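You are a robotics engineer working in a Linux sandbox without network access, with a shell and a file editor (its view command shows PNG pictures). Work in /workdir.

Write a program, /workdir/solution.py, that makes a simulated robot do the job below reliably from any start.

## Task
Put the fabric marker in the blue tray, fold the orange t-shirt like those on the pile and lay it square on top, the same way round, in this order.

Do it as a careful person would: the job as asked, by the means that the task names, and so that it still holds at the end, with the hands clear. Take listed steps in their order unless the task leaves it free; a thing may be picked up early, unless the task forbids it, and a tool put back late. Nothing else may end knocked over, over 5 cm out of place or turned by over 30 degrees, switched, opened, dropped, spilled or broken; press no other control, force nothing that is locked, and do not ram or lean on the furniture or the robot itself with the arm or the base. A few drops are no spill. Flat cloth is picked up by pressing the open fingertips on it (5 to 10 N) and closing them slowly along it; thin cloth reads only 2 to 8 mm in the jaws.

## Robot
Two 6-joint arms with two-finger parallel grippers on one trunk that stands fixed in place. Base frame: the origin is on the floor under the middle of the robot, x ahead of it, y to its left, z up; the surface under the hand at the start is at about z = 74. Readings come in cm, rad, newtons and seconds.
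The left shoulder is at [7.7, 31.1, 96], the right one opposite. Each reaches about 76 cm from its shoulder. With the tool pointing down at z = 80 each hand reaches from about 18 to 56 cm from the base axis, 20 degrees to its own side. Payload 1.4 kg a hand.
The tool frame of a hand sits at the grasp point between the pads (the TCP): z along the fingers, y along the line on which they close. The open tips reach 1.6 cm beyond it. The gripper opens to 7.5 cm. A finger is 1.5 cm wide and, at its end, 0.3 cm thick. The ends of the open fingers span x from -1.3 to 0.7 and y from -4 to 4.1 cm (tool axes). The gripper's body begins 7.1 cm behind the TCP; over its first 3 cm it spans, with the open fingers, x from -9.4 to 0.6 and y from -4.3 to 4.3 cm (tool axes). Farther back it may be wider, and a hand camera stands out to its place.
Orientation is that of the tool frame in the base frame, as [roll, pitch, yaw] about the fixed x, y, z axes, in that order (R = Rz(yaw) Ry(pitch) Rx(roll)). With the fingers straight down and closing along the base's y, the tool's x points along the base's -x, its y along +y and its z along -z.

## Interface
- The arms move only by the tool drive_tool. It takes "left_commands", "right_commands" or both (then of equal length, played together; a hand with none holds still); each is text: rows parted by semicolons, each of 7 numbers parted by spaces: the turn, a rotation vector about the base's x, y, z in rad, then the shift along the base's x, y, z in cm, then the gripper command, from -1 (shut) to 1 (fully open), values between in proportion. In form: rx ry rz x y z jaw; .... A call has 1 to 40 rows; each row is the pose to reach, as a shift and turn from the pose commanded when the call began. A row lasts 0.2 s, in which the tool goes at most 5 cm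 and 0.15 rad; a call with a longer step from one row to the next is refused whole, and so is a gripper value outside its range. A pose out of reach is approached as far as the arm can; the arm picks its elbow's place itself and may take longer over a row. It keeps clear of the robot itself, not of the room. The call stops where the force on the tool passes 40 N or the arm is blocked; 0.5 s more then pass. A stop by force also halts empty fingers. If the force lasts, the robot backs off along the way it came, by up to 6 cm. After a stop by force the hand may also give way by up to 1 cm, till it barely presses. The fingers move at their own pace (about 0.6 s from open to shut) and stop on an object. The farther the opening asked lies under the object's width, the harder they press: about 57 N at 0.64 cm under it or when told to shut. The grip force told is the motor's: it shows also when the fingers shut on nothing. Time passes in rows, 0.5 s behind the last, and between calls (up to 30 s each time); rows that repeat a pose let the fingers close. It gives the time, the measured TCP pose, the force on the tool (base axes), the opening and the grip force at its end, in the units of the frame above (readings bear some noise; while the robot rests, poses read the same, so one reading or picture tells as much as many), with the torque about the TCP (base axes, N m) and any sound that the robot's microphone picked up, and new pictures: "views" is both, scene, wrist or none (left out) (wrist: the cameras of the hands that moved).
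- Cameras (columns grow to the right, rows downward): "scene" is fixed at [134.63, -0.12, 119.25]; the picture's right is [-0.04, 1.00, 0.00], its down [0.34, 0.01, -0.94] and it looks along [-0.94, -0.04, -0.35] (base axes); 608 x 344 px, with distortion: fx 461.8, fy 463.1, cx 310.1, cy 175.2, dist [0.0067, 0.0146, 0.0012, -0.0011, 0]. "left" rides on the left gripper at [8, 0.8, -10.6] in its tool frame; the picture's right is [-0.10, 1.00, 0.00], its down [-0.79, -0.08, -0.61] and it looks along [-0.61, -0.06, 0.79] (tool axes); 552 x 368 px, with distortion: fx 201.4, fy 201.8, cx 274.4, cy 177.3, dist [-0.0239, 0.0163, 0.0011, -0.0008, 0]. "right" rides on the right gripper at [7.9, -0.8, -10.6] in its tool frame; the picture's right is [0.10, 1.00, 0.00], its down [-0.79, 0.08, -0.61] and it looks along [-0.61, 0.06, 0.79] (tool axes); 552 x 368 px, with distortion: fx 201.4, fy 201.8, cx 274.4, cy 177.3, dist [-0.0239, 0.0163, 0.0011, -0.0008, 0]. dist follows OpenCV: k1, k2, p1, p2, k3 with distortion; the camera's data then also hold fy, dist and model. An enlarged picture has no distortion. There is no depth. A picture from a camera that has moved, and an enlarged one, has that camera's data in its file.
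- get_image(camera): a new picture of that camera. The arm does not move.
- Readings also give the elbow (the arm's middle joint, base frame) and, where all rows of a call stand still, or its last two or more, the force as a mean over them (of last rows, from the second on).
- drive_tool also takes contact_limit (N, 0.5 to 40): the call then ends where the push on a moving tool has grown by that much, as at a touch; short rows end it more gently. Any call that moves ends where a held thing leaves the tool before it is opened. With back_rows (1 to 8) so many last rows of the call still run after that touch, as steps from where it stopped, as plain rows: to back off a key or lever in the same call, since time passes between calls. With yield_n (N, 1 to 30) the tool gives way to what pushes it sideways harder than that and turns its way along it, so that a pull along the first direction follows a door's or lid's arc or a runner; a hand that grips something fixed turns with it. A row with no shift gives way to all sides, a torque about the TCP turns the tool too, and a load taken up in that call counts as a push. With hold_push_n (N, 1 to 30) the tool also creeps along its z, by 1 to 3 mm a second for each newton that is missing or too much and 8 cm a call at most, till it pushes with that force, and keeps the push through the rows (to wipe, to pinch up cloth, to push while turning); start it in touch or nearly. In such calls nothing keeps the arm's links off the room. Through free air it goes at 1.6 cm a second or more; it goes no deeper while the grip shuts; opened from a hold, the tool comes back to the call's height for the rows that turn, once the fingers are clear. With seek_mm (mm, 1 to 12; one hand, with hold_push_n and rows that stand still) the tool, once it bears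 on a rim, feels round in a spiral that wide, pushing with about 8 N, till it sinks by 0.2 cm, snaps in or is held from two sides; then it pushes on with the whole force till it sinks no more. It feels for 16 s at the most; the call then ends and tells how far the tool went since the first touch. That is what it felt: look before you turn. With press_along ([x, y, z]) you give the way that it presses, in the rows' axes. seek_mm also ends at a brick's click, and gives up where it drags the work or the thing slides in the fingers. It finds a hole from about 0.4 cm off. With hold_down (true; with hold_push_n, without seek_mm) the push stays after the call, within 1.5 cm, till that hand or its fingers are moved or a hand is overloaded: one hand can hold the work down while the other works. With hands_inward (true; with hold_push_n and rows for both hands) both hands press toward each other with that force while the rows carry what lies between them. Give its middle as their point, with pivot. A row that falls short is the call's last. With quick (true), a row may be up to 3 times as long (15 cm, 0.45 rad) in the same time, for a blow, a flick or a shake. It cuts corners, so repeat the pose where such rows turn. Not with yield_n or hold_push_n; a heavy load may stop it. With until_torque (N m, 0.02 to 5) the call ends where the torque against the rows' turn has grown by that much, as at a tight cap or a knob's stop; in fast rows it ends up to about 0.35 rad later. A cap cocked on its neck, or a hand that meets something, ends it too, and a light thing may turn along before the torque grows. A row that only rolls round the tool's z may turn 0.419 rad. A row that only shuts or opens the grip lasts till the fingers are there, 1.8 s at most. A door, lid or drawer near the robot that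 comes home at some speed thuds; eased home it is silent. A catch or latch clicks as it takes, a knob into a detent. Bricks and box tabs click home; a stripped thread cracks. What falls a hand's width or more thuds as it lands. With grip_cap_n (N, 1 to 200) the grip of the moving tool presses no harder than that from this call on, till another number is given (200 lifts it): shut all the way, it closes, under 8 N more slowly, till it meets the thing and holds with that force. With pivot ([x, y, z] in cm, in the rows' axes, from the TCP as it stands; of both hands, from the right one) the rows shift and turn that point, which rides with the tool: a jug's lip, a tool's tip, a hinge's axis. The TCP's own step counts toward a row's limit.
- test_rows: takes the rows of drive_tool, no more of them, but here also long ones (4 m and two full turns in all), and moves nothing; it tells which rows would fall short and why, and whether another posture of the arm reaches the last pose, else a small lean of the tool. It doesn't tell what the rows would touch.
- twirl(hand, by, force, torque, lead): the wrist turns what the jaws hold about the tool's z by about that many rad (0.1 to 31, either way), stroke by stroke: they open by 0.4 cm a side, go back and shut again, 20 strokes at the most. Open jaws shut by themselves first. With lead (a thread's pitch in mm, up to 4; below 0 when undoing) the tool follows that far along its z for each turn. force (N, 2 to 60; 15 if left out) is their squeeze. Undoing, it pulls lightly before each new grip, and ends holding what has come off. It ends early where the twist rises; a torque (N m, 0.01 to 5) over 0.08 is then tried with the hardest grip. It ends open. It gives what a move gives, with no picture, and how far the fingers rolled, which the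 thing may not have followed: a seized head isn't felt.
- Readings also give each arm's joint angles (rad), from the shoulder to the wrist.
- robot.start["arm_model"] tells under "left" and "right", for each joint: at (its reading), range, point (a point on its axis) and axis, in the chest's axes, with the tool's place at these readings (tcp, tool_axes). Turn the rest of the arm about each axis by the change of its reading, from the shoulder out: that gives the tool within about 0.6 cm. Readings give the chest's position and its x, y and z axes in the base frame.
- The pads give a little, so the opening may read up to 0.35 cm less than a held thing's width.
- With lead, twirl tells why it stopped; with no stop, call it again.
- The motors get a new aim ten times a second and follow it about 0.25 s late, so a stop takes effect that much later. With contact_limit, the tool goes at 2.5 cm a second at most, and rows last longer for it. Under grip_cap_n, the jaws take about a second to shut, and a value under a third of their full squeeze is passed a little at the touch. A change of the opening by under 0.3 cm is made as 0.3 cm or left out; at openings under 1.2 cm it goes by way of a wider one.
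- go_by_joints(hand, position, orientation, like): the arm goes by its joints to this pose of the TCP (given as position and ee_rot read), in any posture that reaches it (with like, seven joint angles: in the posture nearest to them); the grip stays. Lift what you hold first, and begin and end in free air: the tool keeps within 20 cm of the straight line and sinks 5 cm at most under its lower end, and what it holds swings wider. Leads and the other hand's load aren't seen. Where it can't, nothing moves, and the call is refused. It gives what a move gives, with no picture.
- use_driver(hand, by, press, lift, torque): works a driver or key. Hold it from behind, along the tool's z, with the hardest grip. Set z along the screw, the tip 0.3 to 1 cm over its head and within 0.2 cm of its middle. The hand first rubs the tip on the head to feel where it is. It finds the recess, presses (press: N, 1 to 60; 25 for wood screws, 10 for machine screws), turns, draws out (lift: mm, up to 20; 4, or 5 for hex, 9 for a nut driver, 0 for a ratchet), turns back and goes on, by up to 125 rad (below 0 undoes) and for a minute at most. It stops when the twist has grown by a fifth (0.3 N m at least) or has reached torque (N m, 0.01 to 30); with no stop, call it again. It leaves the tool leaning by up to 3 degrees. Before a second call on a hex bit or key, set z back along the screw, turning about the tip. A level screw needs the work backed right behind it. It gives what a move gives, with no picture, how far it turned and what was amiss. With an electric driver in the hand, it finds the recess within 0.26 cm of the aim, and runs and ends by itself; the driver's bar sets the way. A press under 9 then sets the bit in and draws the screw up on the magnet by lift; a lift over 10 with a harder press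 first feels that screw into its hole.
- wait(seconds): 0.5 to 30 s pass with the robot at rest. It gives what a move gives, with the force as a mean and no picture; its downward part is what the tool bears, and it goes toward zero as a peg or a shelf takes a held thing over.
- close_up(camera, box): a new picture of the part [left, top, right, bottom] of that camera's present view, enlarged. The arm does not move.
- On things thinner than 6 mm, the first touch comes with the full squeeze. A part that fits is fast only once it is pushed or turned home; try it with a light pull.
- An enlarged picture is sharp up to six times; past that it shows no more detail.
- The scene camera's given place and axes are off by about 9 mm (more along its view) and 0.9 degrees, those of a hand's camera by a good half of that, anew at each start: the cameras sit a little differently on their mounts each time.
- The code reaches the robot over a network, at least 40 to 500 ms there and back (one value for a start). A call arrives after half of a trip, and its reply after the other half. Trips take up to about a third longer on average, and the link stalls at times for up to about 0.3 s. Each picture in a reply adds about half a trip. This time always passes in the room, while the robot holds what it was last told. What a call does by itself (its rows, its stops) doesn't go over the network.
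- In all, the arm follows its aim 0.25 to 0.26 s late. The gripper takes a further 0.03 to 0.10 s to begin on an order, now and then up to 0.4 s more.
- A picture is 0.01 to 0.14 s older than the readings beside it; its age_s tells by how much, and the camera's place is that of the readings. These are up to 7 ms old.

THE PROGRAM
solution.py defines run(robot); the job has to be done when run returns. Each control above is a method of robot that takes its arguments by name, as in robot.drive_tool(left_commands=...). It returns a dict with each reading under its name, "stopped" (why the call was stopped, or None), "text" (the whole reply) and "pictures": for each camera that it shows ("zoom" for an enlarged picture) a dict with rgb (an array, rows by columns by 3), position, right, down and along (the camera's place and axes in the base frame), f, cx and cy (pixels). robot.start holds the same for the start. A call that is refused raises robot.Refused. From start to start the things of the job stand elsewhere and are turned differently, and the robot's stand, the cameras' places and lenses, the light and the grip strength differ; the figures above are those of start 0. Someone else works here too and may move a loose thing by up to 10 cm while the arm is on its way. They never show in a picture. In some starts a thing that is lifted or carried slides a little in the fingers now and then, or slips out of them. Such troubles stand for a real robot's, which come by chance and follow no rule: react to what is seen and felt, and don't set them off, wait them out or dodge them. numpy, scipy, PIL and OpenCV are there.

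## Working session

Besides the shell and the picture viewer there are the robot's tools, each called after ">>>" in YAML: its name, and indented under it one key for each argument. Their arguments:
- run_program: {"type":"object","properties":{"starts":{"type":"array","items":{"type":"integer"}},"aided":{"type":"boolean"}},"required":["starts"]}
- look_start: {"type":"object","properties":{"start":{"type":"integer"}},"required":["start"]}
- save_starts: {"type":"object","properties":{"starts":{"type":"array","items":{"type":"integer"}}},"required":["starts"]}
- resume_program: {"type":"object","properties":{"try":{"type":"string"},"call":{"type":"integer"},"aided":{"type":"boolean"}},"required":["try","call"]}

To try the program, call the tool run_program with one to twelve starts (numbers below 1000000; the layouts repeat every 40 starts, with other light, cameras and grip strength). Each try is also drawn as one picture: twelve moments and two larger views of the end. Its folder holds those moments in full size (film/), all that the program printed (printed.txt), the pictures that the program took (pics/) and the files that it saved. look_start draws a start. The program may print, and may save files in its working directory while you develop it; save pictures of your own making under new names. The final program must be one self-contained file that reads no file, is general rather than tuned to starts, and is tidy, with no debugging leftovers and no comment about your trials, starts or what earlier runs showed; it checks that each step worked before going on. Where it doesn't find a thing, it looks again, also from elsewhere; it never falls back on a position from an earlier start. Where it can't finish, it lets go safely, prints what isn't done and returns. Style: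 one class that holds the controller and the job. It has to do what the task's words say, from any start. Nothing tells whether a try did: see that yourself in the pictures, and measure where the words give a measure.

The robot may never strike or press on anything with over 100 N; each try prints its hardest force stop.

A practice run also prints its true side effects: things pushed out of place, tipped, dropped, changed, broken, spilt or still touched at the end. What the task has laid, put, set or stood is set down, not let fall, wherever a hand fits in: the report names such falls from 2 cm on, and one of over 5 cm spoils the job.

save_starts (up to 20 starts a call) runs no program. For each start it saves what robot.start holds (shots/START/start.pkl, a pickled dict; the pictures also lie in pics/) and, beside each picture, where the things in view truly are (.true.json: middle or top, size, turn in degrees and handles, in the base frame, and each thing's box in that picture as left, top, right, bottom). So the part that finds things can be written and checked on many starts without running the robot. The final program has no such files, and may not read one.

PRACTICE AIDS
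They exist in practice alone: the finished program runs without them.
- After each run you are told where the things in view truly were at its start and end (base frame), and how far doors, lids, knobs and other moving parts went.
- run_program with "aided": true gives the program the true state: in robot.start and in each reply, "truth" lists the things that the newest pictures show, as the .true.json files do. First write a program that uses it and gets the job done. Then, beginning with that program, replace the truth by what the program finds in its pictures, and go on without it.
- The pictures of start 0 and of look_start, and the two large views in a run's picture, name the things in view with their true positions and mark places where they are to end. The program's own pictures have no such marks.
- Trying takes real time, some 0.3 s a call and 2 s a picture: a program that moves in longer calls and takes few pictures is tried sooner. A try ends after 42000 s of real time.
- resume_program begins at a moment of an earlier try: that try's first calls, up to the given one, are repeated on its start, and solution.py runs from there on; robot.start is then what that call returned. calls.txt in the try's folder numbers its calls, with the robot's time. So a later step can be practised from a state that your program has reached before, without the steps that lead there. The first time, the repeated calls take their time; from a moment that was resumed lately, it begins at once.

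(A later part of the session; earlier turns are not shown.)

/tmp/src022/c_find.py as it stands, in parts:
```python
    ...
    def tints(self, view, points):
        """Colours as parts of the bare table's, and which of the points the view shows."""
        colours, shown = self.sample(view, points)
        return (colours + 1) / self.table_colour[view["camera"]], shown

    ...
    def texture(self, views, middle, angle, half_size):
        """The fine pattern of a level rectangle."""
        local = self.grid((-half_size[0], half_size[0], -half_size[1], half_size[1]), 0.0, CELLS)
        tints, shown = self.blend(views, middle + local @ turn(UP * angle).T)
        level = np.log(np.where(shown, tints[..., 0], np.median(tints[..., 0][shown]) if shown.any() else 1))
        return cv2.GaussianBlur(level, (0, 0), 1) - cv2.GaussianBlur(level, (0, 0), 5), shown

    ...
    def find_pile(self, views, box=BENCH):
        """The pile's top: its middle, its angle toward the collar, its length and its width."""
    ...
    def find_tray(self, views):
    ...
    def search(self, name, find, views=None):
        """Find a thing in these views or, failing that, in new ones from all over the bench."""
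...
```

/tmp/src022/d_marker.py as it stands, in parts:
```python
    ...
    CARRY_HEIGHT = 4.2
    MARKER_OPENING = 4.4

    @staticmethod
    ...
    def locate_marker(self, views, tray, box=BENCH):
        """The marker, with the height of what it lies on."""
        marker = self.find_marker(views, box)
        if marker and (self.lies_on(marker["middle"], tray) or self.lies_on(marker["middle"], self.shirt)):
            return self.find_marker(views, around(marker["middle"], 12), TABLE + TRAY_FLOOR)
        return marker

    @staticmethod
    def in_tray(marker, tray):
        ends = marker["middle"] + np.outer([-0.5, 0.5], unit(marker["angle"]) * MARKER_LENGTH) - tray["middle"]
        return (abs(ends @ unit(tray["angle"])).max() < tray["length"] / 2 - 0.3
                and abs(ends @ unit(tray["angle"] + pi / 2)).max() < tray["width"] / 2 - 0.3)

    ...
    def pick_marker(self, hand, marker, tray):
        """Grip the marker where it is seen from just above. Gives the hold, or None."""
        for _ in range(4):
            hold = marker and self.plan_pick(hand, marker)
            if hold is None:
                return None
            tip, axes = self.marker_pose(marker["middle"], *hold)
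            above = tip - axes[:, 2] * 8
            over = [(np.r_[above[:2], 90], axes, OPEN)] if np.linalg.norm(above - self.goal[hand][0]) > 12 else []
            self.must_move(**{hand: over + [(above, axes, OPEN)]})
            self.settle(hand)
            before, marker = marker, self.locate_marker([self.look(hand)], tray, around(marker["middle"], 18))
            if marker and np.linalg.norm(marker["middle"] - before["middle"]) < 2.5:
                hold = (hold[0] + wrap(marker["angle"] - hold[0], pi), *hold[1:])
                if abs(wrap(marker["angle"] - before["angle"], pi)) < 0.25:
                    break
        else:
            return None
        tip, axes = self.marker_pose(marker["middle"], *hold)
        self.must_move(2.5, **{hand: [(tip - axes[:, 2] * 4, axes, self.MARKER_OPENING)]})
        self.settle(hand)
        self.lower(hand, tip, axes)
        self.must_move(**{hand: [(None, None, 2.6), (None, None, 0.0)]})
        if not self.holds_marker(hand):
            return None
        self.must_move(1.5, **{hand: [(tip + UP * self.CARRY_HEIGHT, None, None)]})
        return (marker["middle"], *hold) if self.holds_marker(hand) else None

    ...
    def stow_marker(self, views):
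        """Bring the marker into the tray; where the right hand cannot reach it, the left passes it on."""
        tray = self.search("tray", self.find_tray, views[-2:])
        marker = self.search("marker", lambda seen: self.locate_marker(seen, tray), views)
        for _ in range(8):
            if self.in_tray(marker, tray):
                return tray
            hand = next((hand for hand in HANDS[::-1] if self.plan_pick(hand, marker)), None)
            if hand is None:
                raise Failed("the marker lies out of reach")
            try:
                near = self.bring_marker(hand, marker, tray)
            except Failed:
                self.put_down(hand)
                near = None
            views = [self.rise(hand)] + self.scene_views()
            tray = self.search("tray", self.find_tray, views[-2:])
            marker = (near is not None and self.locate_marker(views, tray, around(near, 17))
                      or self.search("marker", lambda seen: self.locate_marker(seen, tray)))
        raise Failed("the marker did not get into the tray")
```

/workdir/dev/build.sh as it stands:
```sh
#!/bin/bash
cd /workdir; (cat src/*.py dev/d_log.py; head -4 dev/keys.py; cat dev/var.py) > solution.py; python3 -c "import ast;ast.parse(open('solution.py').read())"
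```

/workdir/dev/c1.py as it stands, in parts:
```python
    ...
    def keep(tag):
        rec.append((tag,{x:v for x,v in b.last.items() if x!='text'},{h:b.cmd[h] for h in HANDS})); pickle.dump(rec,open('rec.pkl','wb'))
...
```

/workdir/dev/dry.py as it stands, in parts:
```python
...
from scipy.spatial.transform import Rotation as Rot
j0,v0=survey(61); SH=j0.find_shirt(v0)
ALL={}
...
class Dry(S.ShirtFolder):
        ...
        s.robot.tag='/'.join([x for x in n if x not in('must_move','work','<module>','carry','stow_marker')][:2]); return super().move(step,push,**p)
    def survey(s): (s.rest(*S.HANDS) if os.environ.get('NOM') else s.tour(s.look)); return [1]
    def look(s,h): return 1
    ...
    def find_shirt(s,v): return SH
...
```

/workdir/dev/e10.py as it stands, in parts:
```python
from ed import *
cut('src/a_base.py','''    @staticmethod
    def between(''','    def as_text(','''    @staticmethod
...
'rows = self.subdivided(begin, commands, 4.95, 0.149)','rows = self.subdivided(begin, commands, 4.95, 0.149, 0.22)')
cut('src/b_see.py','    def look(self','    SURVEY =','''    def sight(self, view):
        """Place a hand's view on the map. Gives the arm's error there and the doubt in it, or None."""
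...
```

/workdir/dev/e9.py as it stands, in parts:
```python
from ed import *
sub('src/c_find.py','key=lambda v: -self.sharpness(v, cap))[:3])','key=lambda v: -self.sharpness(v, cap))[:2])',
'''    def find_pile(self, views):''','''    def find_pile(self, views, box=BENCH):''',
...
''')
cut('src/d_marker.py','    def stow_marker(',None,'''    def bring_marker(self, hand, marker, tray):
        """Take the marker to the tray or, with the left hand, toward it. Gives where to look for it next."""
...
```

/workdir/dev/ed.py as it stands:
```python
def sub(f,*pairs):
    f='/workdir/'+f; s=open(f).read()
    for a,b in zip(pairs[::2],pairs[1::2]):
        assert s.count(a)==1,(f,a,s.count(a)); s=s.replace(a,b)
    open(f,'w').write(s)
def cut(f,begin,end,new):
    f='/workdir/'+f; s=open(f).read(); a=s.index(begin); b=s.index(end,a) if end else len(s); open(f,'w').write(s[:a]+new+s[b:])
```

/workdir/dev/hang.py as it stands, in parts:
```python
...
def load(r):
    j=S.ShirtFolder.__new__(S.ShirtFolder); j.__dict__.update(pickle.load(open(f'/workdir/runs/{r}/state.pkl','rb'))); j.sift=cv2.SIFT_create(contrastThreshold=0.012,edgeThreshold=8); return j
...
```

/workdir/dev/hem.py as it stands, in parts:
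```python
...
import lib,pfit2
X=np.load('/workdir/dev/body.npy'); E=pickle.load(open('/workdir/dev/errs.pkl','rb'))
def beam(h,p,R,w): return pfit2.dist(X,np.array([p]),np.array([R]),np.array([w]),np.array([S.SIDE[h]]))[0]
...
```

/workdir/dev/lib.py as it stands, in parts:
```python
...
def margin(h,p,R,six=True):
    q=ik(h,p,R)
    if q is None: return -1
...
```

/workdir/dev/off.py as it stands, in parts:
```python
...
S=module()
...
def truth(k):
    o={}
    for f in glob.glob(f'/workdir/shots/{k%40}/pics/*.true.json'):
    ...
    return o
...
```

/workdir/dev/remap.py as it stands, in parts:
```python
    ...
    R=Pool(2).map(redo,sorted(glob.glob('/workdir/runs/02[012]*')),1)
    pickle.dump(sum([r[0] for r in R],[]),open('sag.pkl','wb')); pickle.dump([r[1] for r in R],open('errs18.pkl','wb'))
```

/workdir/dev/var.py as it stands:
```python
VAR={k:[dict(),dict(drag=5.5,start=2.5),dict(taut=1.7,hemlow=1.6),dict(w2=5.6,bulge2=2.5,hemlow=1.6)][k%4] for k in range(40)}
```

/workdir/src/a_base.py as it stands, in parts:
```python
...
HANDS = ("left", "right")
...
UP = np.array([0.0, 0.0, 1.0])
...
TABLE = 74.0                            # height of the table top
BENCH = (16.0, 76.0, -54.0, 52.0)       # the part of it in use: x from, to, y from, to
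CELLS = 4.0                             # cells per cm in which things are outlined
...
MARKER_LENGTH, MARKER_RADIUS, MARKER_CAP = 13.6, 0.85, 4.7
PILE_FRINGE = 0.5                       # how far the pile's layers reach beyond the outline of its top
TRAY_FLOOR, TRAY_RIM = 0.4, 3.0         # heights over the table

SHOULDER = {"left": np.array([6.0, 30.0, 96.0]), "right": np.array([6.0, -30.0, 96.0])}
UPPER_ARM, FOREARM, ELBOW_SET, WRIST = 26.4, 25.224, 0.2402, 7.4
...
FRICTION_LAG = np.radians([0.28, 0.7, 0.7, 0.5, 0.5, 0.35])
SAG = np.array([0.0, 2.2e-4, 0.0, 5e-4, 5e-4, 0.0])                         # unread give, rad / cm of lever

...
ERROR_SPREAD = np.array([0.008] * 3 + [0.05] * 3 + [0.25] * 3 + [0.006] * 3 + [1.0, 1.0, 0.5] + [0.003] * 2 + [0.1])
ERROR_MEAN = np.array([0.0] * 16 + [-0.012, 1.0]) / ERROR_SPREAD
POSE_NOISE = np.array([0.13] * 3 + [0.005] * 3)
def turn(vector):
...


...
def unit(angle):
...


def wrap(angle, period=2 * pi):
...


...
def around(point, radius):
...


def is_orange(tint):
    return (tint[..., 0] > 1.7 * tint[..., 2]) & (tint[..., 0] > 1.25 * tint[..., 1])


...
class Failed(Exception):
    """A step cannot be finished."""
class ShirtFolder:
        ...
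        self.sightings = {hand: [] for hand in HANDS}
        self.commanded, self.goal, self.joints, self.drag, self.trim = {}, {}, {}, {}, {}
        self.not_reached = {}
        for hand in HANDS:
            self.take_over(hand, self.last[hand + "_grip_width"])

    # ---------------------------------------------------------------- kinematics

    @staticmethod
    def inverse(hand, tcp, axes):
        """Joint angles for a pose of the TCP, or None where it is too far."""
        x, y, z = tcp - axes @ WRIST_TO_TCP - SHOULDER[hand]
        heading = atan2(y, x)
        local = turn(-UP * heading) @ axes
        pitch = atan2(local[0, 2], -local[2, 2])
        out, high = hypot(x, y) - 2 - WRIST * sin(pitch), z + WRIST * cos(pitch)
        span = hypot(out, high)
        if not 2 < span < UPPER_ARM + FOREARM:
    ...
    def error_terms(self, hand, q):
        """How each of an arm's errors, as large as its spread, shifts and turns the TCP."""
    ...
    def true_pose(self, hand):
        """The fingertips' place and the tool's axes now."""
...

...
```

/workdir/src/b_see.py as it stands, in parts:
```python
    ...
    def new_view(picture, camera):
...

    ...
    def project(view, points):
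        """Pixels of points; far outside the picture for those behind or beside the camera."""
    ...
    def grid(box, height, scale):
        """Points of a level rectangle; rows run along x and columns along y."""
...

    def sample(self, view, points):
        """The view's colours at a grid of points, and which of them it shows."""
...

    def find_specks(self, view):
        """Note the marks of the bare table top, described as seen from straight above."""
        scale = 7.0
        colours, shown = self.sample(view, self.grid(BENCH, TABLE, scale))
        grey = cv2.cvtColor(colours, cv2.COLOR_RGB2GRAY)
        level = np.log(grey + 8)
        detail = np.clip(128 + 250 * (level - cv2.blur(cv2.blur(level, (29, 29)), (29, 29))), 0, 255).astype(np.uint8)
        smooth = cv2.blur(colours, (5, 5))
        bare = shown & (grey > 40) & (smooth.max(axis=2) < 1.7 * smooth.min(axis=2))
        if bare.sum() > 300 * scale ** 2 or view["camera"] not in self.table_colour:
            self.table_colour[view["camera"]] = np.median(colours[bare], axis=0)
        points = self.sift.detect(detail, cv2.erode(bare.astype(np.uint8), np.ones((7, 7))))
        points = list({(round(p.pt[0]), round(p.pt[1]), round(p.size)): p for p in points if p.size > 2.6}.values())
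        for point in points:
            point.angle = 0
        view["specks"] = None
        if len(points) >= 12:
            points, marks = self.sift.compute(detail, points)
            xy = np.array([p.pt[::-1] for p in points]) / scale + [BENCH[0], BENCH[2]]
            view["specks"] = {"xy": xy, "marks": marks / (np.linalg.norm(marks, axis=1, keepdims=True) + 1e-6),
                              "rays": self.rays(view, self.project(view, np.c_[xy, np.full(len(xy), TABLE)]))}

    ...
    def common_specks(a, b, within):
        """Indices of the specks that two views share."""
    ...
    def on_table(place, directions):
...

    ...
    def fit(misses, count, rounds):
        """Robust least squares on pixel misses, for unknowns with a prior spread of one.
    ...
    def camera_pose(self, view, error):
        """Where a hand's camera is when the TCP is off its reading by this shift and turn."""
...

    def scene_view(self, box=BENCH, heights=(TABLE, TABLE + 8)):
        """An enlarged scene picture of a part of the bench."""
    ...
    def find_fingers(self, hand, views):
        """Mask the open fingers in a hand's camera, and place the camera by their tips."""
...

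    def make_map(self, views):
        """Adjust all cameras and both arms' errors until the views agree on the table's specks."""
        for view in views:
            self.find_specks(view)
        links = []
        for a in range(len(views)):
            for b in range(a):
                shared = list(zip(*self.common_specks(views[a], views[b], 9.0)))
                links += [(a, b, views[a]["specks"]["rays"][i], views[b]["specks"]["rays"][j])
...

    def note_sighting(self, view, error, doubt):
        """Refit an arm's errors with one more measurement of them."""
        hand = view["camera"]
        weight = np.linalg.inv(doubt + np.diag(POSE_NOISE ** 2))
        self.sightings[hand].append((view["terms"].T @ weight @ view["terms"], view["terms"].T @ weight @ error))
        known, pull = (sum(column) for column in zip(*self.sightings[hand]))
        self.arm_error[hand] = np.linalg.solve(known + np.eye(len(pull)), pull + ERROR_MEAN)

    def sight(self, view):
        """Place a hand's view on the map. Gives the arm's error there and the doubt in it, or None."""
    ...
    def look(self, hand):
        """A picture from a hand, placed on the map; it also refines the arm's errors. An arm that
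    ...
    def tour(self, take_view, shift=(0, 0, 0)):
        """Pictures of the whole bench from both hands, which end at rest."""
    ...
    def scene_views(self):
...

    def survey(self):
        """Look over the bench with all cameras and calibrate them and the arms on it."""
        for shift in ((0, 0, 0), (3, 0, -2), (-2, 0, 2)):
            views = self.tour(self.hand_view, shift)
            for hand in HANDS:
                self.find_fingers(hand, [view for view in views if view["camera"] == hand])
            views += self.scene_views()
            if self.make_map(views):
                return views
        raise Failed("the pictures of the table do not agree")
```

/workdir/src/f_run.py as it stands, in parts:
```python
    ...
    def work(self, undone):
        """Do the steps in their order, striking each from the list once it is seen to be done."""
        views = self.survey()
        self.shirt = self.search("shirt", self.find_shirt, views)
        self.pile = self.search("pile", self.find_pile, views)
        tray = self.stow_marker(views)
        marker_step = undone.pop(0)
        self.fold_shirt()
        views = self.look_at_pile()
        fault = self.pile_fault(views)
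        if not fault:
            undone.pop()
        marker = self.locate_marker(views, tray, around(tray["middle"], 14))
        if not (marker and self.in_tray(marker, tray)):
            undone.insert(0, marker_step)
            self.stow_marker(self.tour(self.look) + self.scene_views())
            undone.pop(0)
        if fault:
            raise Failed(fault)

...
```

View /workdir/pics/a.png

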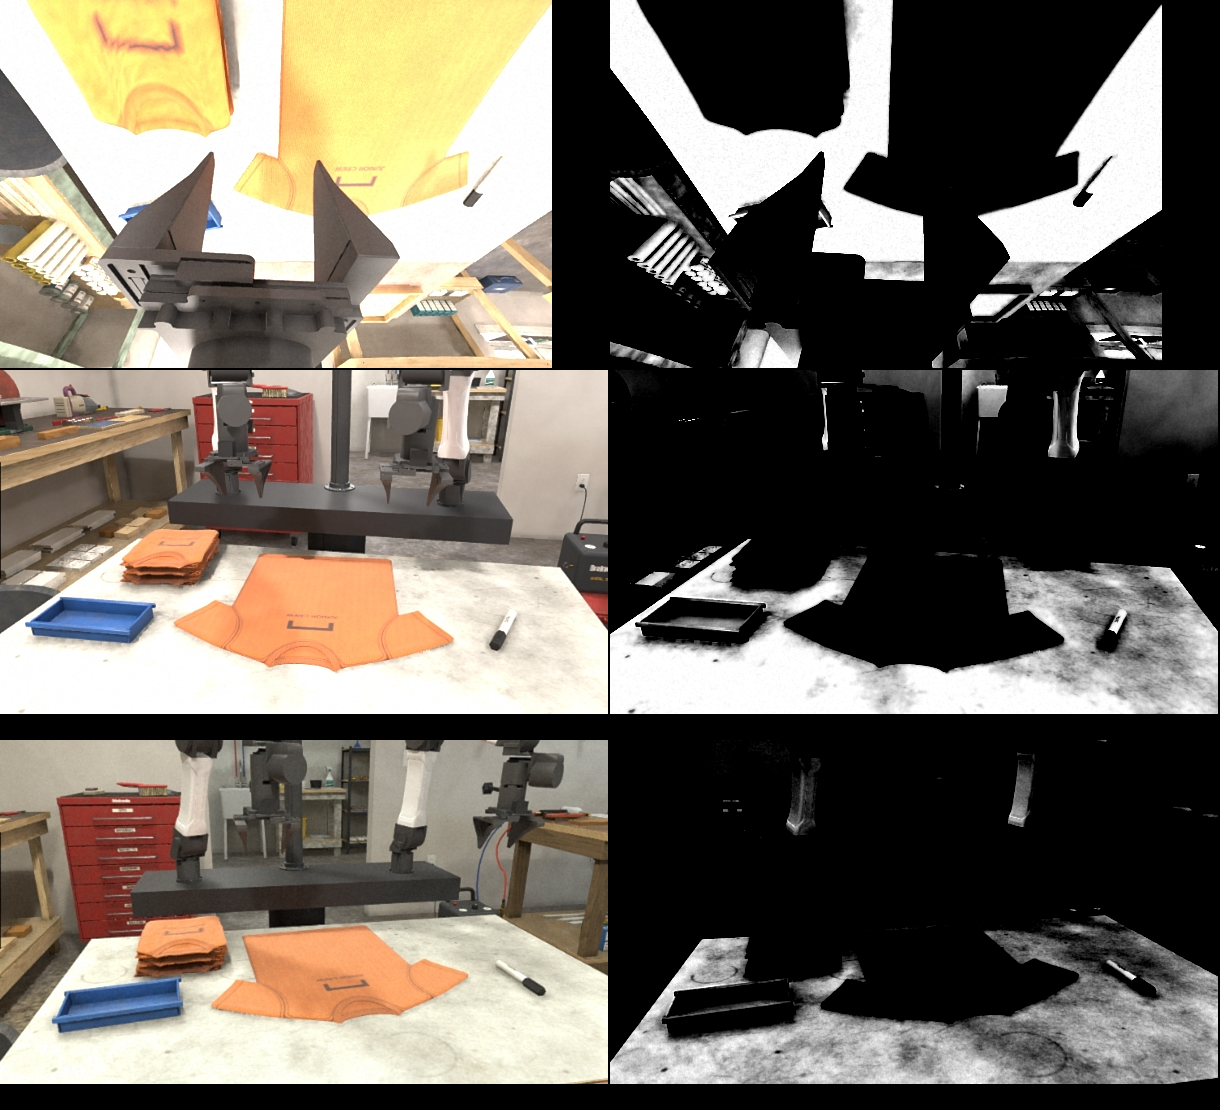

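```bash
cd /workdir/dev; python3 - <<'E'
from ed import *
sub('src/a_base.py',
'[0.0, 2.2e-4, 0.0, 5e-4, 5e-4, 0.0])                         #','[0.0, 2.2e-4, 0.0, 6.8e-4, 6.5e-4, 0.0])                   #',
'[-0.012, 1.0]','[-0.0155, 1.0]',
'''TRAY_FLOOR, TRAY_RIM = 0.4, 3.0         # heights over the table
''','''TRAY_FLOOR, TRAY_RIM = 0.4, 3.0         # heights over the table
TRAY_INSIDE = np.array([17.0, 7.0])
''',
'(tint[..., 0] > 1.25 * tint[..., 1])','(tint[..., 0] > tint[..., 1])')
sub('src/b_see.py',
'''    def find_specks(self, view):''','''    def find_table_colour(self, views):
        """The colour that the bare table has in a camera; it is the palest thing in its views."""
        samples = (self.sample(view, self.grid(BENCH, TABLE, 1.0)) for view in views)
        colours = np.concatenate([colours[shown] for colours, shown in samples]) + 1
        palest = colours[colours.min(axis=1) >= np.percentile(colours.min(axis=1), 80)]
        self.table_colour[views[0]["camera"]] = np.median(colours[is_bare(colours / np.median(palest, axis=0))], axis=0)

    def find_specks(self, view):''',
'''        grey = cv2.cvtColor(colours, cv2.COLOR_RGB2GRAY)
        level = np.log(grey + 8)
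''','''        level = np.log(cv2.cvtColor(colours, cv2.COLOR_RGB2GRAY) + 8)
''',
'''        smooth = cv2.blur(colours, (5, 5))
        bare = shown & (grey > 40) & (smooth.max(axis=2) < 1.7 * smooth.min(axis=2))
        if bare.sum() > 300 * scale ** 2 or view["camera"] not in self.table_colour:
            self.table_colour[view["camera"]] = np.median(colours[bare], axis=0)
''','''        bare = shown & is_bare(cv2.blur(colours, (5, 5)) / self.table_colour[view["camera"]])
''')
sub('src/a_base.py','''def is_orange(tint):''','''def is_bare(tint):
    return (tint.min(axis=-1) > 0.22) & (tint.max(axis=-1) < 1.4 * tint.min(axis=-1))


def is_orange(tint):''')
cut('src/b_see.py','    def make_map(self, views):','    def note_sighting','''    def adjust(self, views, misses, rounds):
        """Place views, the hands' first, as the arms' errors and the scene camera's allow,
        so that their misses in pixels are least. Gives the misses' sizes."""
        common = 6 + 2 * len(ERROR_MEAN)

        def placed(x):
            for k, view in enumerate(views):
                if view["camera"] in HANDS:
                    arm_error = ERROR_MEAN + x[6:common].reshape(2, -1)[HANDS.index(view["camera"])]
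                    error = view["terms"] @ arm_error + x[common:].reshape(-1, 6)[k] * POSE_NOISE
                    place, axes = self.camera_pose(view, error)
                    yield {**view, "place": place, "axes": axes, "error": error}
                else:
                    yield {**view, "place": view["place"] + 0.8 * x[:3], "axes": turn(0.01 * x[3:6]) @ view["axes"]}

        count = common + 6 * sum(view["camera"] in HANDS for view in views)
        x, _, sizes = self.fit(lambda x: misses(list(placed(x))), count, rounds)
        for view, new in zip(views, list(placed(x))):
            view.update(new)
        return sizes

    def accept(self, view, doubt):
        """Take a placed view as a measure of its arm's errors, or of the scene camera's place."""
        hand = view["camera"]
        if hand in HANDS:
            self.note_sighting(view, view["error"], np.diag((doubt * POSE_NOISE) ** 2))
            self.goal[hand] = (*self.true_pose(hand), self.goal[hand][2])
        else:
            self.scene_pose = view["place"], view["axes"]

    def make_map(self, views):
        """Adjust all cameras and both arms' errors until the views agree on the table's specks."""
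        for view in views:
            self.find_specks(view)
        links = []
        for a in range(len(views)):
            for b in range(a):
                shared = list(zip(*self.common_specks(views[a], views[b], 9.0)))
                links += [(a, b, views[a]["specks"]["rays"][i], views[b]["specks"]["rays"][j])
                          for i, j in shared[::len(shared) // 40 + 1]]
        if len(links) < 100:
            return False
        first, second, first_rays, second_rays = (np.array(column) for column in zip(*links))
        source, target = np.r_[first, second], np.r_[second, first]
        source_rays, target_rays = np.r_[first_rays, second_rays], np.r_[second_rays, first_rays]
        focal = np.array([min(view["lens"][0, 0], 700) for view in views])
        reach = [np.linalg.norm(self.on_table(views[k]["place"], views[k]["axes"] @ ray) - views[k]["place"]) ** 2
                 / (views[k]["place"][2] - TABLE) / focal[k] for k, ray in zip(source, source_rays)]
        sharper = np.array(reach) <= np.roll(reach, len(links))
        source, target, source_rays, target_rays = (a[sharper] for a in (source, target, source_rays, target_rays))

        def misses(placed):
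            places, axes = (np.array([view[key] for view in placed]) for key in ("place", "axes"))
            points = self.on_table(places[source], np.einsum("nij,nj->ni", axes[source], source_rays))
            local = np.einsum("nij,ni->nj", axes[target], points - places[target])
            return (local[:, :2] / local[:, 2:] - target_rays[:, :2]) * focal[target, None]

        sizes = self.adjust(views, misses, 7)
        if np.median(sizes) > 1.2:
            return False
        for k, view in enumerate(views):
            if ((source == k) | (target == k))[sizes < 1.5].sum() >= 25:
                self.find_specks(view)
                self.map_views.append(view)
                self.accept(view, 0.0)
        return True

    def edge_distances(self, view):
        """How far each pixel lies outside orange cloth; less than zero inside it."""
        cloth = ndimage.binary_fill_holes(is_orange((view["rgb"] + 1.0) / self.table_colour[view["camera"]]))
        cloth = ndimage.binary_opening(cloth, np.ones((3, 3)))
        free = np.pad(~self.finger_mask.get(view["camera"], cloth & False), 1)
        free = ndimage.binary_erosion(free, iterations=3)[1:-1, 1:-1]
        inner, outer = cloth & ~ndimage.binary_erosion(cloth), ~cloth & ndimage.binary_dilation(cloth)
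        return np.where(cloth, 0.5 - ndimage.distance_transform_edt(~(outer & free)),
                        ndimage.distance_transform_edt(~(inner & free)) - 0.5)

    def align_by_shirt(self, views):
        """Calibrate a camera that is too glaring to show specks by the flat shirt's outline."""
        points = self.shirt["points"]
        cells = np.round((points[:, :2] - points[:, :2].min(axis=0)) * CELLS).astype(int) + 1
        mask = np.zeros(cells.max(axis=0) + 2, bool)
        mask[tuple(cells.T)] = True
        outline = points[~ndimage.binary_erosion(mask)[tuple(cells.T)]][::5]
        distances = [self.edge_distances(view) for view in views]
        for rounds in (8, 6):
            shown = [outline[self.sample(view, outline[None])[1][0]] for view in views]

            def misses(placed):
                return 0.5 * np.concatenate([
                    ndimage.map_coordinates(distance, self.project(view, seen).T[::-1], order=1, mode="nearest")
                    for view, seen, distance in zip(placed, shown, distances)])[:, None]
            sizes = self.adjust(views, misses, rounds)
        if np.median(sizes) > 1.0:
            raise Failed(f"the {views[0]['camera']} camera shows too little of the table")
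        for view in views:
            self.accept(view, 1.0)

''')
cut('src/b_see.py','    def survey(self):',None,'''    def survey(self):
        """Look over the bench with all cameras, calibrate them and the arms on it, and find the shirt."""
        for shift in ((0, 0, 0), (3, 0, -2), (-2, 0, 2)):
            views = self.tour(self.hand_view, shift) + self.scene_views()
            by_camera = {camera: [view for view in views if view["camera"] == camera] for camera in (*HANDS, "scene")}
            for camera, own in by_camera.items():
                if camera in HANDS:
                    self.find_fingers(camera, own)
                self.find_table_colour(own)
            if self.make_map(views):
                break
        else:
            raise Failed("the pictures of the table do not agree")
        self.shirt = self.search("shirt", self.find_shirt, self.map_views)
        for own in by_camera.values():
            loose = [view for view in own if not any(view is other for other in self.map_views)]
            if len(loose) > len(own) / 2:
                self.align_by_shirt(loose)
        return views

''')
sub('src/f_run.py','''        self.shirt = self.search("shirt", self.find_shirt, views)
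''','','self.in_tray(marker, tray)','self.in_tray(marker, tray, -1.2)')
sub('src/c_find.py','''        level = np.log(np.where(shown, tints[..., 0], np.median(tints[..., 0][shown]) if shown.any() else 1))
''','''        light = tints[..., 0] + tints[..., 1]
        level = np.log(np.where(shown, light, np.median(light[shown]) if shown.any() else 1))
''')
cut('src/d_marker.py','    def in_tray(','    @staticmethod\n    def has_moved','''    def in_tray(marker, tray, margin=0.3):
        """Whether both ends of the marker lie inside the tray's walls by this margin."""
        ends = marker["middle"] + np.outer([-0.5, 0.5], unit(marker["angle"]) * MARKER_LENGTH) - tray["middle"]
        return (abs(ends @ turn(UP * tray["angle"]))[:, :2] < TRAY_INSIDE / 2 - margin).all()

''')
sub('src/d_marker.py','''    MARKER_OPENING = 4.4
''','',
'''            before, marker = marker, self.locate_marker([self.look(hand)], tray, around(marker["middle"], 18))
''','''            before, box = marker, around(marker["middle"], 18)
            marker = self.locate_marker([self.look(hand)], tray, box) or self.locate_marker([self.scene_view(box)], tray, box)
''',
'''axes, self.MARKER_OPENING)]})''','''axes, 3.3 if marker["middle"][2] > TABLE + 0.1 else 4.4)]})''')
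E
cat > resurvey.py <<'E'
"""redo the survey of logged runs with the present code: resurvey.py glob..."""
from hang import *
import glob,os,types,time
from off import truth
def redo(d,keep=False):
    o=load(os.path.basename(d)); k=int(d.split('start')[1]); r=types.SimpleNamespace(start=pickle.load(open(f'/workdir/shots/{k if os.path.exists(f"/workdir/shots/{k}") else k%40}/start.pkl','rb')))
    j=S.ShirtFolder(r); V=o.keep['survey']; sc=j.new_view(r.start['pictures']['scene'],'scene')
    for v in V+o.keep.get('looks',[]):
        if v['camera']=='scene': v['place'],v['axes']=sc['place'],sc['axes']
        else:
            v['q']=j.inverse(v['camera'],v['tcp'],v['tool']); v['terms']=j.error_terms(v['camera'],v['q']); v.pop('surprise',0)
            v['place']=v['tcp']+v['tool']@v['mount'][0]; v['axes']=v['tool']@v['mount'][1]
    j.tour=lambda *a:V[:-2]; j.scene_views=lambda:V[-2:]
    blind=os.environ.get('BLIND')
    if blind:
        fs=j.find_specks
        def f(v):
            fs(v)
            if v['camera']==blind: v['specks']=None
        j.find_specks=f
    try: j.survey()
    except S.Failed as x: print(d[-11:],'FAILED',x); return j,o
    sh=j.shirt; p=j.find_pile(V); t=j.find_tray(V[-2:]); m=t and j.locate_marker(V,t); T=truth(k); P=T['folded orange t-shirt'][0]; Y=T['blue tray'][0]; M=T['fabric marker'][0]
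    f=lambda *a:np.array2string(np.r_[a].round(1))
    print(d[-11:],len(j.map_views),'shirt',f(sh['length'],sh['half_span']),'pile',p and f(*(p['middle']-P['centre']),p['length'],p['width'],np.degrees(S.wrap(p['angle']-np.radians(P['yaw']+90)))),'tray',t and f(*(t['middle']-Y['top'])[:2],t['length'],t['width']),'marker',m and f(*(m['middle']-M['centre'])[:2]),end='')
    if blind in S.HANDS:
        j.__dict__.pop('find_specks'); e=[]
        for v in o.keep.get('looks',[]):
            if v['camera']==blind and j.sight(v): e.append(v['surprise'])
        print(' surprise',f(*e[:8]),end='')
    print(flush=True)
    return (j,o) if keep else None
def one(d): redo(d)
if __name__=='__main__':
    from multiprocessing import Pool
    cv2.setNumThreads(1)
    Pool(2).map(one,sorted(sum([glob.glob('/workdir/runs/'+a) for a in sys.argv[1:]],[])),1)
E
export OMP_NUM_THREADS=1 OPENBLAS_NUM_THREADS=1; time python3 resurvey.py '022*' 021_start7 021_start35; for b in right left scene; do echo $b; BLIND=$b python3 resurvey.py '022_start1[0-5]'; done
```

```text
/021_start7 12 shirt [44.1 25.6] pile [-2.1 -0.4  0.5 22.2 18.3  0.9] tray [-1.4 -0.5 19.5  9.4] marker [-1.2 -0.1]
021_start35 11 shirt [43.8 25.6] pile [-0.8 -0.6  0.4 22.4 18.2  0.9] tray [ 0.2  0.  19.   9.4] marker [-0.3 -0.1]
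022_start11 12 shirt [43.7 25.5] pile [-0.6 -0.1  0.4 21.4 18.3  1. ] tray [ 0.  -0.1 18.3  9.2] marker [-0.2 -0.2]
022_start10 12 shirt [44.  25.6] pile [-1.  -0.1  0.4 21.4 18.4  0.4] tray [-0.4 -0.4 18.5  9.5] marker [-0.6 -0.2]
022_start12 12 shirt [44.1 25.6] pile [-0.8  0.1  0.4 21.8 17.9  1.4] tray [-0.4  0.1 19.7  9.3] marker [-0.3  0.3]
022_start13 12 shirt [44.2 25.6] pile [-1.8 -0.2  0.4 22.  18.   1.7] tray [-1.4  0.3 20.   9.5] marker [-1.6  0.3]
022_start14 12 shirt [43.8 25.4] pile [-0.5  0.5  0.4 21.5 17.8  1.7] tray [-0.3  0.5 20.   9.4] marker [-0.1  0.5]
022_start15 12 shirt [44.  25.6] pile [ 0.7 -0.1  0.5 21.6 18.5  1.6] tray [ 1.4 -0.2 18.9  9.4] marker [1.2 0.3]
022_start16 12 shirt [43.7 25.2] pile [-0.5  0.2  0.4 21.6 17.8  0.7] tray [-0.5  0.  18.8  9. ] marker [-0.  -0.4]
022_start17 12 shirt [44.2 25.6] pile [-1.6 -0.2  0.5 21.6 18.2  0.6] tray [-1.4 -0.4 19.3  9.4] marker [-1.1  0.3]
022_start18 12 shirt [44.  25.5] pile [-1.3  0.2  0.4 21.7 18.1  1.6] tray [-1.1  0.1 19.3  9.5] marker [-0.8  0.1]
022_start19 12 shirt [43.8 25.5] pile [-0.6 -0.3  0.4 21.5 18.4  1. ] tray [-0.5 -0.3 18.4  9.1] marker [-0.3 -0.6]
/022_start9 12 shirt [44.1 25.6] pile [ 0.6 -0.2  0.4 21.7 18.5  1.7] tray [ 0.8 -0.  19.4  9.4] marker [0.7 0.3]
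022_start20 12 shirt [44.1 25.6] pile [-1.  -0.4  0.4 21.7 18.5  1. ] tray [-0.9 -0.7 19.5  9.6] marker [-0.5 -0.2]
right
022_start11 7 shirt [43.8 25.4] pile [-0.2  0.4  0.2 21.6 18.5  0.9] tray [ 0.3  0.4 18.5  9.2] marker [0.1 0. ] surprise [0.9 0.5 0.1 0.7 0.3 0.2]
022_start10 7 shirt [43.9 25.6] pile [-1.   0.5  0.4 21.2 18.2 -0.5] tray [-0.4 -0.2 18.4  9.4] marker [-0.5 -0.2] surprise [0.6 0.5 0.5 0.3 0.7 0.2 0.3]
022_start12 7 shirt [44.  25.6] pile [-0.6  0.3  0.4 21.7 17.9  1.1] tray [-0.   0.2 19.5  9.3] marker [-0.1  0.1] surprise [0.6 0.3 0.2 0.6 0.1 0.2]
022_start13 7 shirt [44.1 25.5] pile [-1.5 -0.   0.4 21.6 17.8  0.8] tray [-1.   0.3 19.8  9.3] marker [-1.4  0.3] surprise [0.5 0.2 0.5 0.1 0.5 0.1 0.1]
022_start14 7 shirt [43.8 25.4] pile [-0.3  0.7  0.4 21.5 17.8  1.6] tray [-0.2  0.6 19.9  9.3] marker [-0.2  0.5] surprise [0.2 0.1 0.3 0.1 0.1 0.3 0.1 0.3]
022_start15 7 shirt [44.  25.6] pile [ 0.4  0.6  0.5 21.3 18.1  0.2] tray [ 1.3 -0.1 19.1  9.3] marker [1.  0.2] surprise [0.6 0.4 0.4 0.3 0.5 0.4 0.3]
left
022_start10 7 shirt [44.  25.6] pile [-1.  -0.1  0.4 21.4 18.4  0.4] tray [-0.4 -0.4 18.5  9.5] marker [-0.6 -0.4] surprise [0.6 0.3 0.5 0.3]
022_start11 7 shirt [43.3 25.4] pile [-0.8 -0.5  0.4 20.9 18.3  1.4] tray [-0.5 -0.3 18.3  9.2] marker [-0.7 -1.6] surprise [0.7 0.5 0.8 0.6]
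022_start12 7 shirt [44.5 25.7] pile [-0.8  0.1  0.5 21.6 18.   1.2] tray [-0.4  0.1 19.7  9.4] marker [-0.5  0. ] surprise [0.8 0.6 0.5 0.6]
022_start13 7 shirt [44.3 25.9] pile [-2.  -0.1  0.5 21.5 18.1  1.4] tray [-1.7  0.3 20.   9.5] marker [-2.   0.1] surprise [0.5 0.6 0.4 0.5]
022_start15 7 shirt [44.  25.5] pile [ 0.3 -0.1  0.5 21.6 18.5  1.3] tray [ 1.2 -0.3 19.1  9.4] marker [ 1.1 -0.2] surprise [0.3 0.4 1.2 0.5]
022_start14 7 shirt [43.9 25.5] pile [-0.6  0.4  0.4 21.4 18.   1. ] tray [-0.7  0.4 20.1  9.4] marker [-0.2  0.1] surprise [0.4 0.2 0.5 0.3 0.7 0.4 0.3 0.7]
scene
022_start10 10 shirt [43.9 25.5] pile [-1.1 -0.1  0.3 21.5 18.4 -0.1] tray [-0.7 -0.6 18.5  9.5] marker [-0.5 -0.1]
022_start11 10 shirt [43.7 25.5] pile [-0.7 -0.1  0.7 21.1 18.2  0.8] tray [ 0.   0.4 18.3  9.2] marker [-0.2 -0.2]
022_start12 10 shirt [43.8 25.5] pile [-1.4  0.4  0.3 21.8 17.6  1.3] tray [-1.5  0.6 19.4  9.1] marker [-0.9  0.1]
022_start13 8 shirt [44.  25.7] pile [-2.  -0.   0.2 22.1 17.8  1.5] tray [-1.8  0.4 19.9  9.3] marker [-1.6  0.3]
022_start14 10 shirt [43.8 25.5] pile [-0.4  0.5  0.2 21.9 17.7  1.5] tray [-0.5  0.7 19.9  9.2] marker [0.2 0.4]
022_start15 10 shirt [44.  25.5] pile [ 1.1 -0.2  0.3 21.5 18.4  0.8] tray [ 1.8 -0.1 18.7  9.2] marker [ 1.8 -0. ]
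real	1m4.269s
user	2m0.993s
sys	0m3.097s
```

```bash
cd /workdir/dev; cat tops.py; cat tab.py; python3 tab.py 022; python3 tops.py 022
```

```text
"""tops.py run-prefix : hanging view and final top view of each start, with the pile's true outline"""
from hang import *
import glob,os
ims=[]
for d in sorted(sum((glob.glob(f'/workdir/runs/{a}*') for a in sys.argv[1:]),[]),key=lambda s:int(s.split('start')[-1])):
    r=os.path.basename(d)
    if not os.path.exists(d+'/state.pkl'): continue
    j=load(r)
    if 'final' not in j.keep: continue
    p=j.pile; t=S.unit(p['angle']); n=S.unit(p['angle']+np.pi/2); sc=9; Z=j.keep['zooms']
    a=plane(j,j.keep['shots'][6],p['middle']+t*(p['length']/2+2.3),-S.UP,n,(-28,4),(-16,16),sc)
    for y in(-9.45,9.45): cv2.line(a,(int((16+y)*sc),0),(int((16+y)*sc),400),(0,255,0),1)
    b=plane(j,j.keep['final'][0],p['middle']+S.UP*1.6+t*.5,t,n,(-16,16),(-16,16),sc); cv2.rectangle(b,(int((16-9.45)*sc),int((16-11.45)*sc)),(int((16+9.45)*sc),int((16+11.45)*sc)),(0,255,0),1)
    im=np.hstack([a,b]); cv2.putText(im,r,(4,16),0,.5,(255,255,0),1); ims.append(im)
from off import show
show(ims,3)
"""tab.py run-prefix... : pinch readings, strip edges and the finished outline"""
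from hang import *
import glob,os
for d in sorted(sum((glob.glob(f'/workdir/runs/{a}*') for a in sys.argv[1:]),[]),key=lambda s:(s.split('/')[-1][:3],int(s.split('start')[-1]))):
    r=os.path.basename(d)
    if not os.path.exists(d+'/state.pkl'): continue
    j=load(r); L=open(d+'/out.txt').read().split('\n'); o=r.replace('_start',' ').ljust(7)
    w=[ '/'.join(re.findall(r' w([\d.]+)',l)) for a,l in zip(L,L[1:]) if a.startswith('press') and l.startswith('pinch')]
    o+=' '.join(w).ljust(40)
    if 'strip' in j.keep:
        s=j.keep['strip']; us=np.arange(3,38,2.); e=np.array([[s['v'][abs(s['u']-u)<.5].min(),s['v'][abs(s['u']-u)<.5].max()] if (abs(s['u']-u)<.5).any() else [0,0] for u in us])
        bow=np.ptp(e-np.array([np.polyval(np.polyfit(us,e.mean(1),1),us)]).T,axis=0)
        o+=' strip w%.1f L%.1f bow %.1f %.1f off %+.1f like %.2f'%(s['width'],s['length'],*bow,s['off_middle'],s['likeness'])
        if 'truth strip' in j.keep: o+=' z%.1f'%[t for t in j.keep['truth strip'] if t['name']=='orange t-shirt'][0]['top_z']
    if 'final' in j.keep:
        p=j.pile; V=j.keep['final']; pts=j.patches(V[:2],S.around(p['middle'],20),[p['middle'][2]+1.2],S.is_orange,0.85)[0]
        u=(pts-p['middle'])@S.unit(p['angle']); v=(pts-p['middle'])@S.unit(p['angle']+np.pi/2)
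        lk=max((j.find_chest(V[:2],p['middle']+S.UP*h,p['angle'])+(h,) for h in(2,2.5,3,3.5)),key=lambda x:x[0])
        o+=' | u %.1f %.1f v %.1f %.1f W%.1f like %.2f off %+.1f %+.1f'%(u.min(),u.max(),v.min(),v.max(),np.ptp(v),lk[0],*lk[1])
        if 'truth final' in j.keep: o+=' z%.1f'%[t for t in j.keep['truth final'] if t['name']=='orange t-shirt'][0]['top_z']
    print(o, L[0].split(' ',2)[-1].replace("'",'').replace(': ','=') if '-v' in sys.argv else '')
022 9  0.28/0.35 0.70/0.70                      strip w18.2 L43.9 bow 0.5 1.1 off -0.5 like 0.85 z76.3 | u -11.0 12.6 v -10.9 10.3 W21.2 like 0.94 off +2.0 -0.8 z83.8 
022 10 0.32/0.29 0.79/0.72                      strip w17.7 L43.2 bow 1.9 3.1 off +0.5 like 0.89 z76.6 | u -11.0 12.4 v -11.6 11.1 W22.7 like 0.96 off +1.8 +0.5 z83.9 
022 11 0.36/0.27 0.34/0.49 0.58/0.65            strip w17.6 L43.4 bow 1.0 1.5 off +1.0 like 0.81 z76.5 | u -10.9 12.4 v -10.0 10.2 W20.2 like 0.93 off +1.0 +1.0 z83.8 
022 12 0.34/0.36 0.72/0.81                      strip w16.5 L44.1 bow 0.6 1.1 off +0.5 like 0.72 z76.4 | u -10.8 12.1 v -10.2 8.8 W19.0 like 0.94 off +2.0 -0.5 z84.3 
022 13 0.28/0.24 0.28/0.28 0.80/0.72            strip w18.1 L43.2 bow 1.9 1.5 off +0.2 like 0.81 z77.1 | u -11.0 12.6 v -10.1 10.5 W20.6 like 0.89 off +1.2 +0.2 z83.5 
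022 14 0.36/0.28 0.60/0.62                      strip w17.6 L43.5 bow 0.5 0.9 off +0.2 like 0.77 z76.3 | u -11.0 12.0 v -10.2 8.8 W19.1 like 0.95 off +1.8 +0.0 z83.6 
022 15 0.32/0.39 0.53/0.53                      strip w19.4 L43.4 bow 1.0 0.5 off +1.5 like 0.84 z76.3 | u -10.9 12.9 v -10.9 10.9 W21.8 like 0.88 off +1.5 +1.0 z85.1 
022 16 0.36/0.26 0.36/0.36 0.62/0.60            strip w17.9 L42.8 bow 1.4 1.2 off +0.2 like 0.85 z76.6 | u -11.2 13.5 v -11.7 9.2 W20.9 like 0.95 off +2.2 +0.0 z84.1 
022 17 0.38/0.42 0.53/0.55                      strip w17.9 L43.5 bow 1.4 1.6 off +0.2 like 0.68 z76.6 | u -11.1 12.2 v -10.6 9.2 W19.8 like 0.90 off +1.5 -1.2 z83.8 
022 18 0.35/0.25 0.35/0.37 0.62/0.51            strip w17.9 L43.7 bow 0.6 1.2 off +0.8 like 0.83 z76.4 | u -11.0 12.1 v -11.3 9.1 W20.3 like 0.90 off +1.5 -0.2 z83.7 
022 19 0.32/0.30 0.65/0.67                      strip w17.5 L43.2 bow 0.9 0.4 off +0.5 like 0.87 z76.4 | u -11.3 11.8 v -8.7 11.1 W19.8 like 0.93 off +0.5 +1.0 z84.1 
022 20 0.36/0.24 0.36/0.42 0.63/0.72            strip w18.3 L43.6 bow 1.2 0.8 off +0.2 like 0.60 z76.8 | u -10.9 12.5 v -11.1 10.9 W22.0 like 0.83 off +1.2 +0.0 z84.2 
```

View /workdir/pics/a.png

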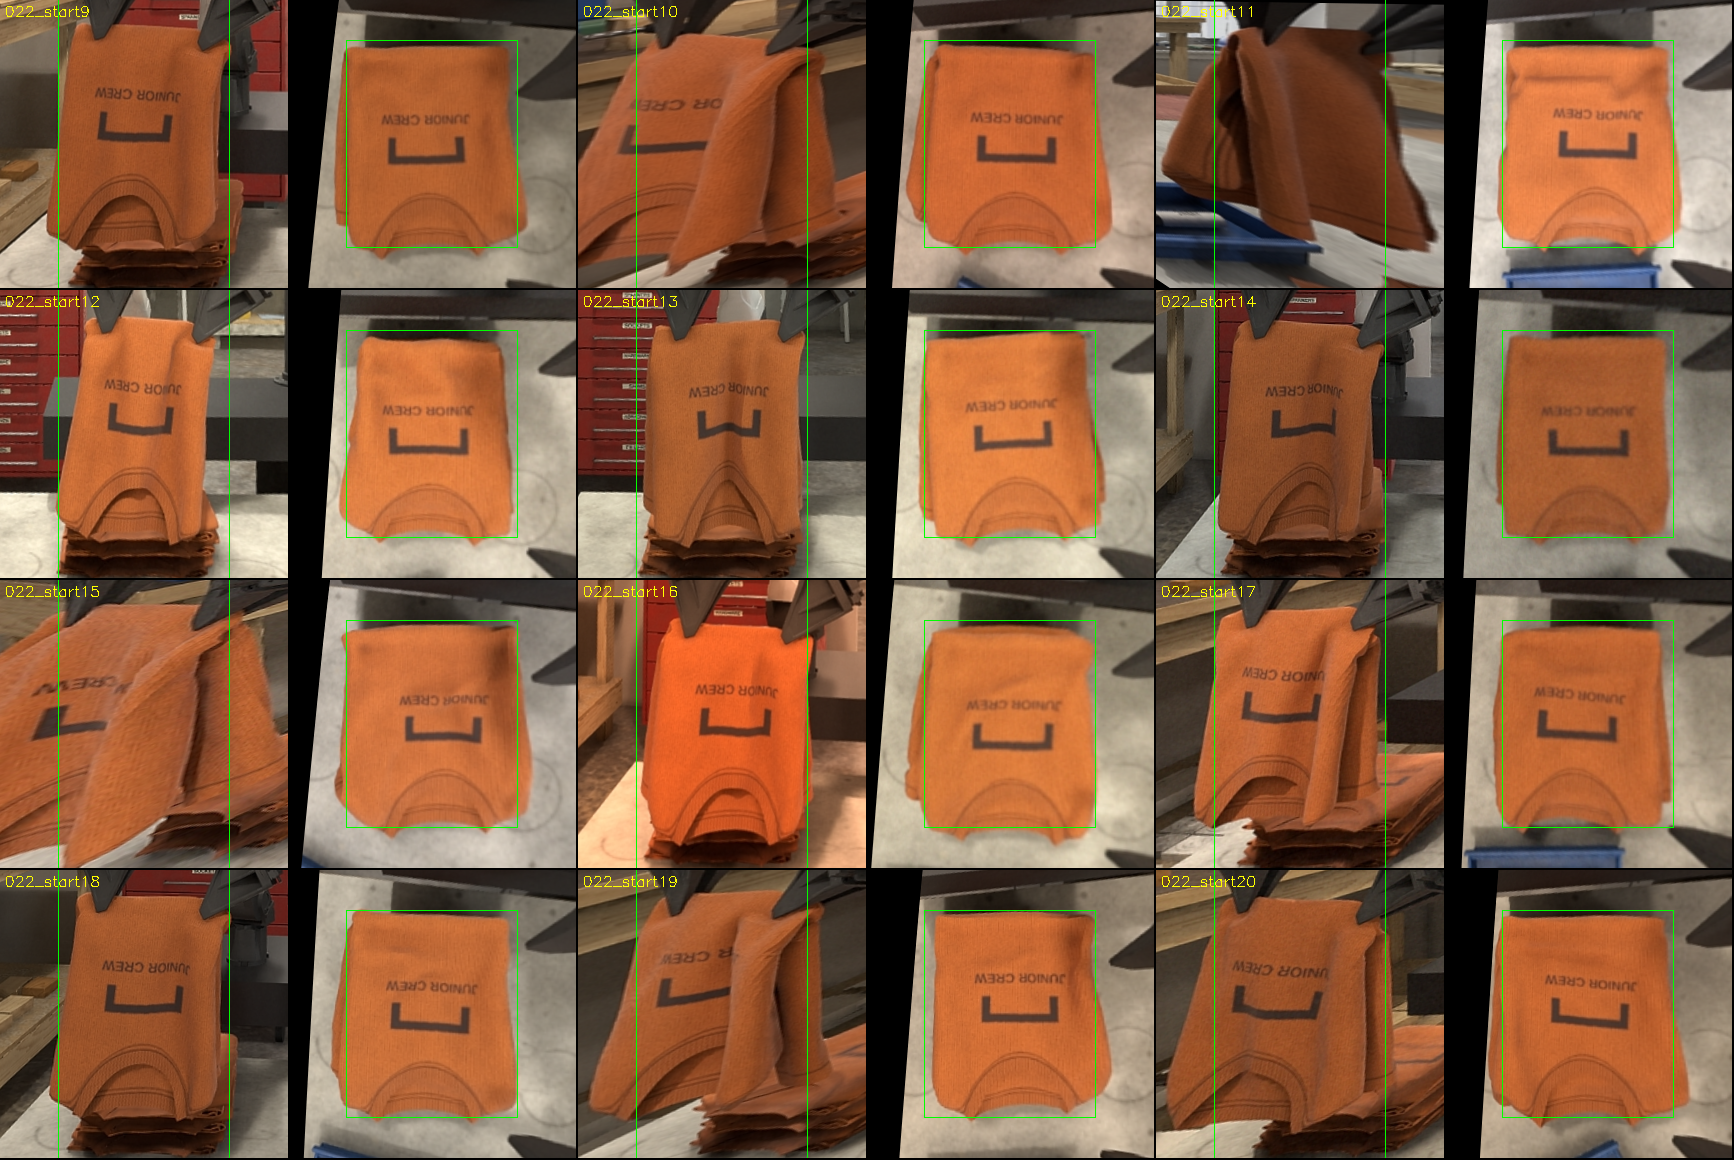

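```bash
cd /workdir/dev; export OMP_NUM_THREADS=1 OPENBLAS_NUM_THREADS=1; cp errs.pkl errs15.pkl; python3 - <<'E'
import pickle,numpy as np
E=pickle.load(open('errs18.pkl','rb')); E=list({e[0]:(e[0],e[1],{a:e[2][a] for a in('hem','angle')},e[3]) for e in E}.values()); pickle.dump(E,open('errs.pkl','wb')); print(len(E))
from ed import *
sub('dev/dry.py',"j0,v0=survey(61); SH=j0.find_shirt(v0)","SH=pickle.load(open('/workdir/dev/errs18.pkl','rb'))[0][2]","else s.tour(s.look)); return [1]","else s.tour(s.look)); s.shirt=SH; return [1]")
E
echo "VAR={k:[dict(hemlow=1.3),dict(line=-1.45),dict(line=-1.45,taut=1.7,hemlow=1.6),dict(line=-1.45,drag=5.5,start=2.5,taut=1.4,hemlow=1.3)][k%4] for k in range(40)}" > var.py; time python3 dry.py
```

```text
36
beam fold_onto_pile/fold_shirt l (1.4, 7, (11, [18.3, -32.2, 84.2], [-0.1, -0.72, -0.69]))
beam fold_sides/fold_shirt r (1.0, 7, (0, [24.9, -2.0, 74.1], [-0.01, -0.24, -0.97]))
beam let_go/fold_onto_pile l (1.3, 4, (13, [20.4, -31.3, 82.2], [-0.06, -0.65, -0.76]))
beam let_go/fold_sides r (1.4, 7, (0, [24.2, -1.9, 74.5], [-0.02, -0.25, -0.97]))
beam pinch/fold_sides r (1.8, 8, (0, [21.0, 6.6, 72.0], [-0.38, 0.12, -0.92]))
beam press/pinch r (1.2, 8, (0, [21.1, 6.3, 71.1], [-0.37, 0.11, -0.92]))
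realbeam fold_onto_pile/fold_shirt l (0.6, 34, (13, [19.3, -29.0, 82.6], [-0.09, -0.67, -0.74]))
realbeam fold_onto_pile/fold_shirt r (1.7, 7, (12, [19.7, -45.6, 82.3], [-0.01, 0.18, -0.98]))
realbeam let_go/fold_onto_pile l (0.6, 34, (13, [20.3, -29.0, 83.0], [-0.09, -0.67, -0.73]))
realbeam let_go/fold_onto_pile r (1.7, 7, (10, [20.7, -45.6, 82.7], [-0.01, 0.19, -0.98]))
realbeam press/pinch r (1.3, 13, (0, [20.5, 6.2, 71.3], [-0.38, 0.15, -0.91]))
real	4m5.607s
user	4m5.182s
sys	0m0.245s
```

```bash
cd /workdir; bash dev/build.sh
```

```text
(no output)
```

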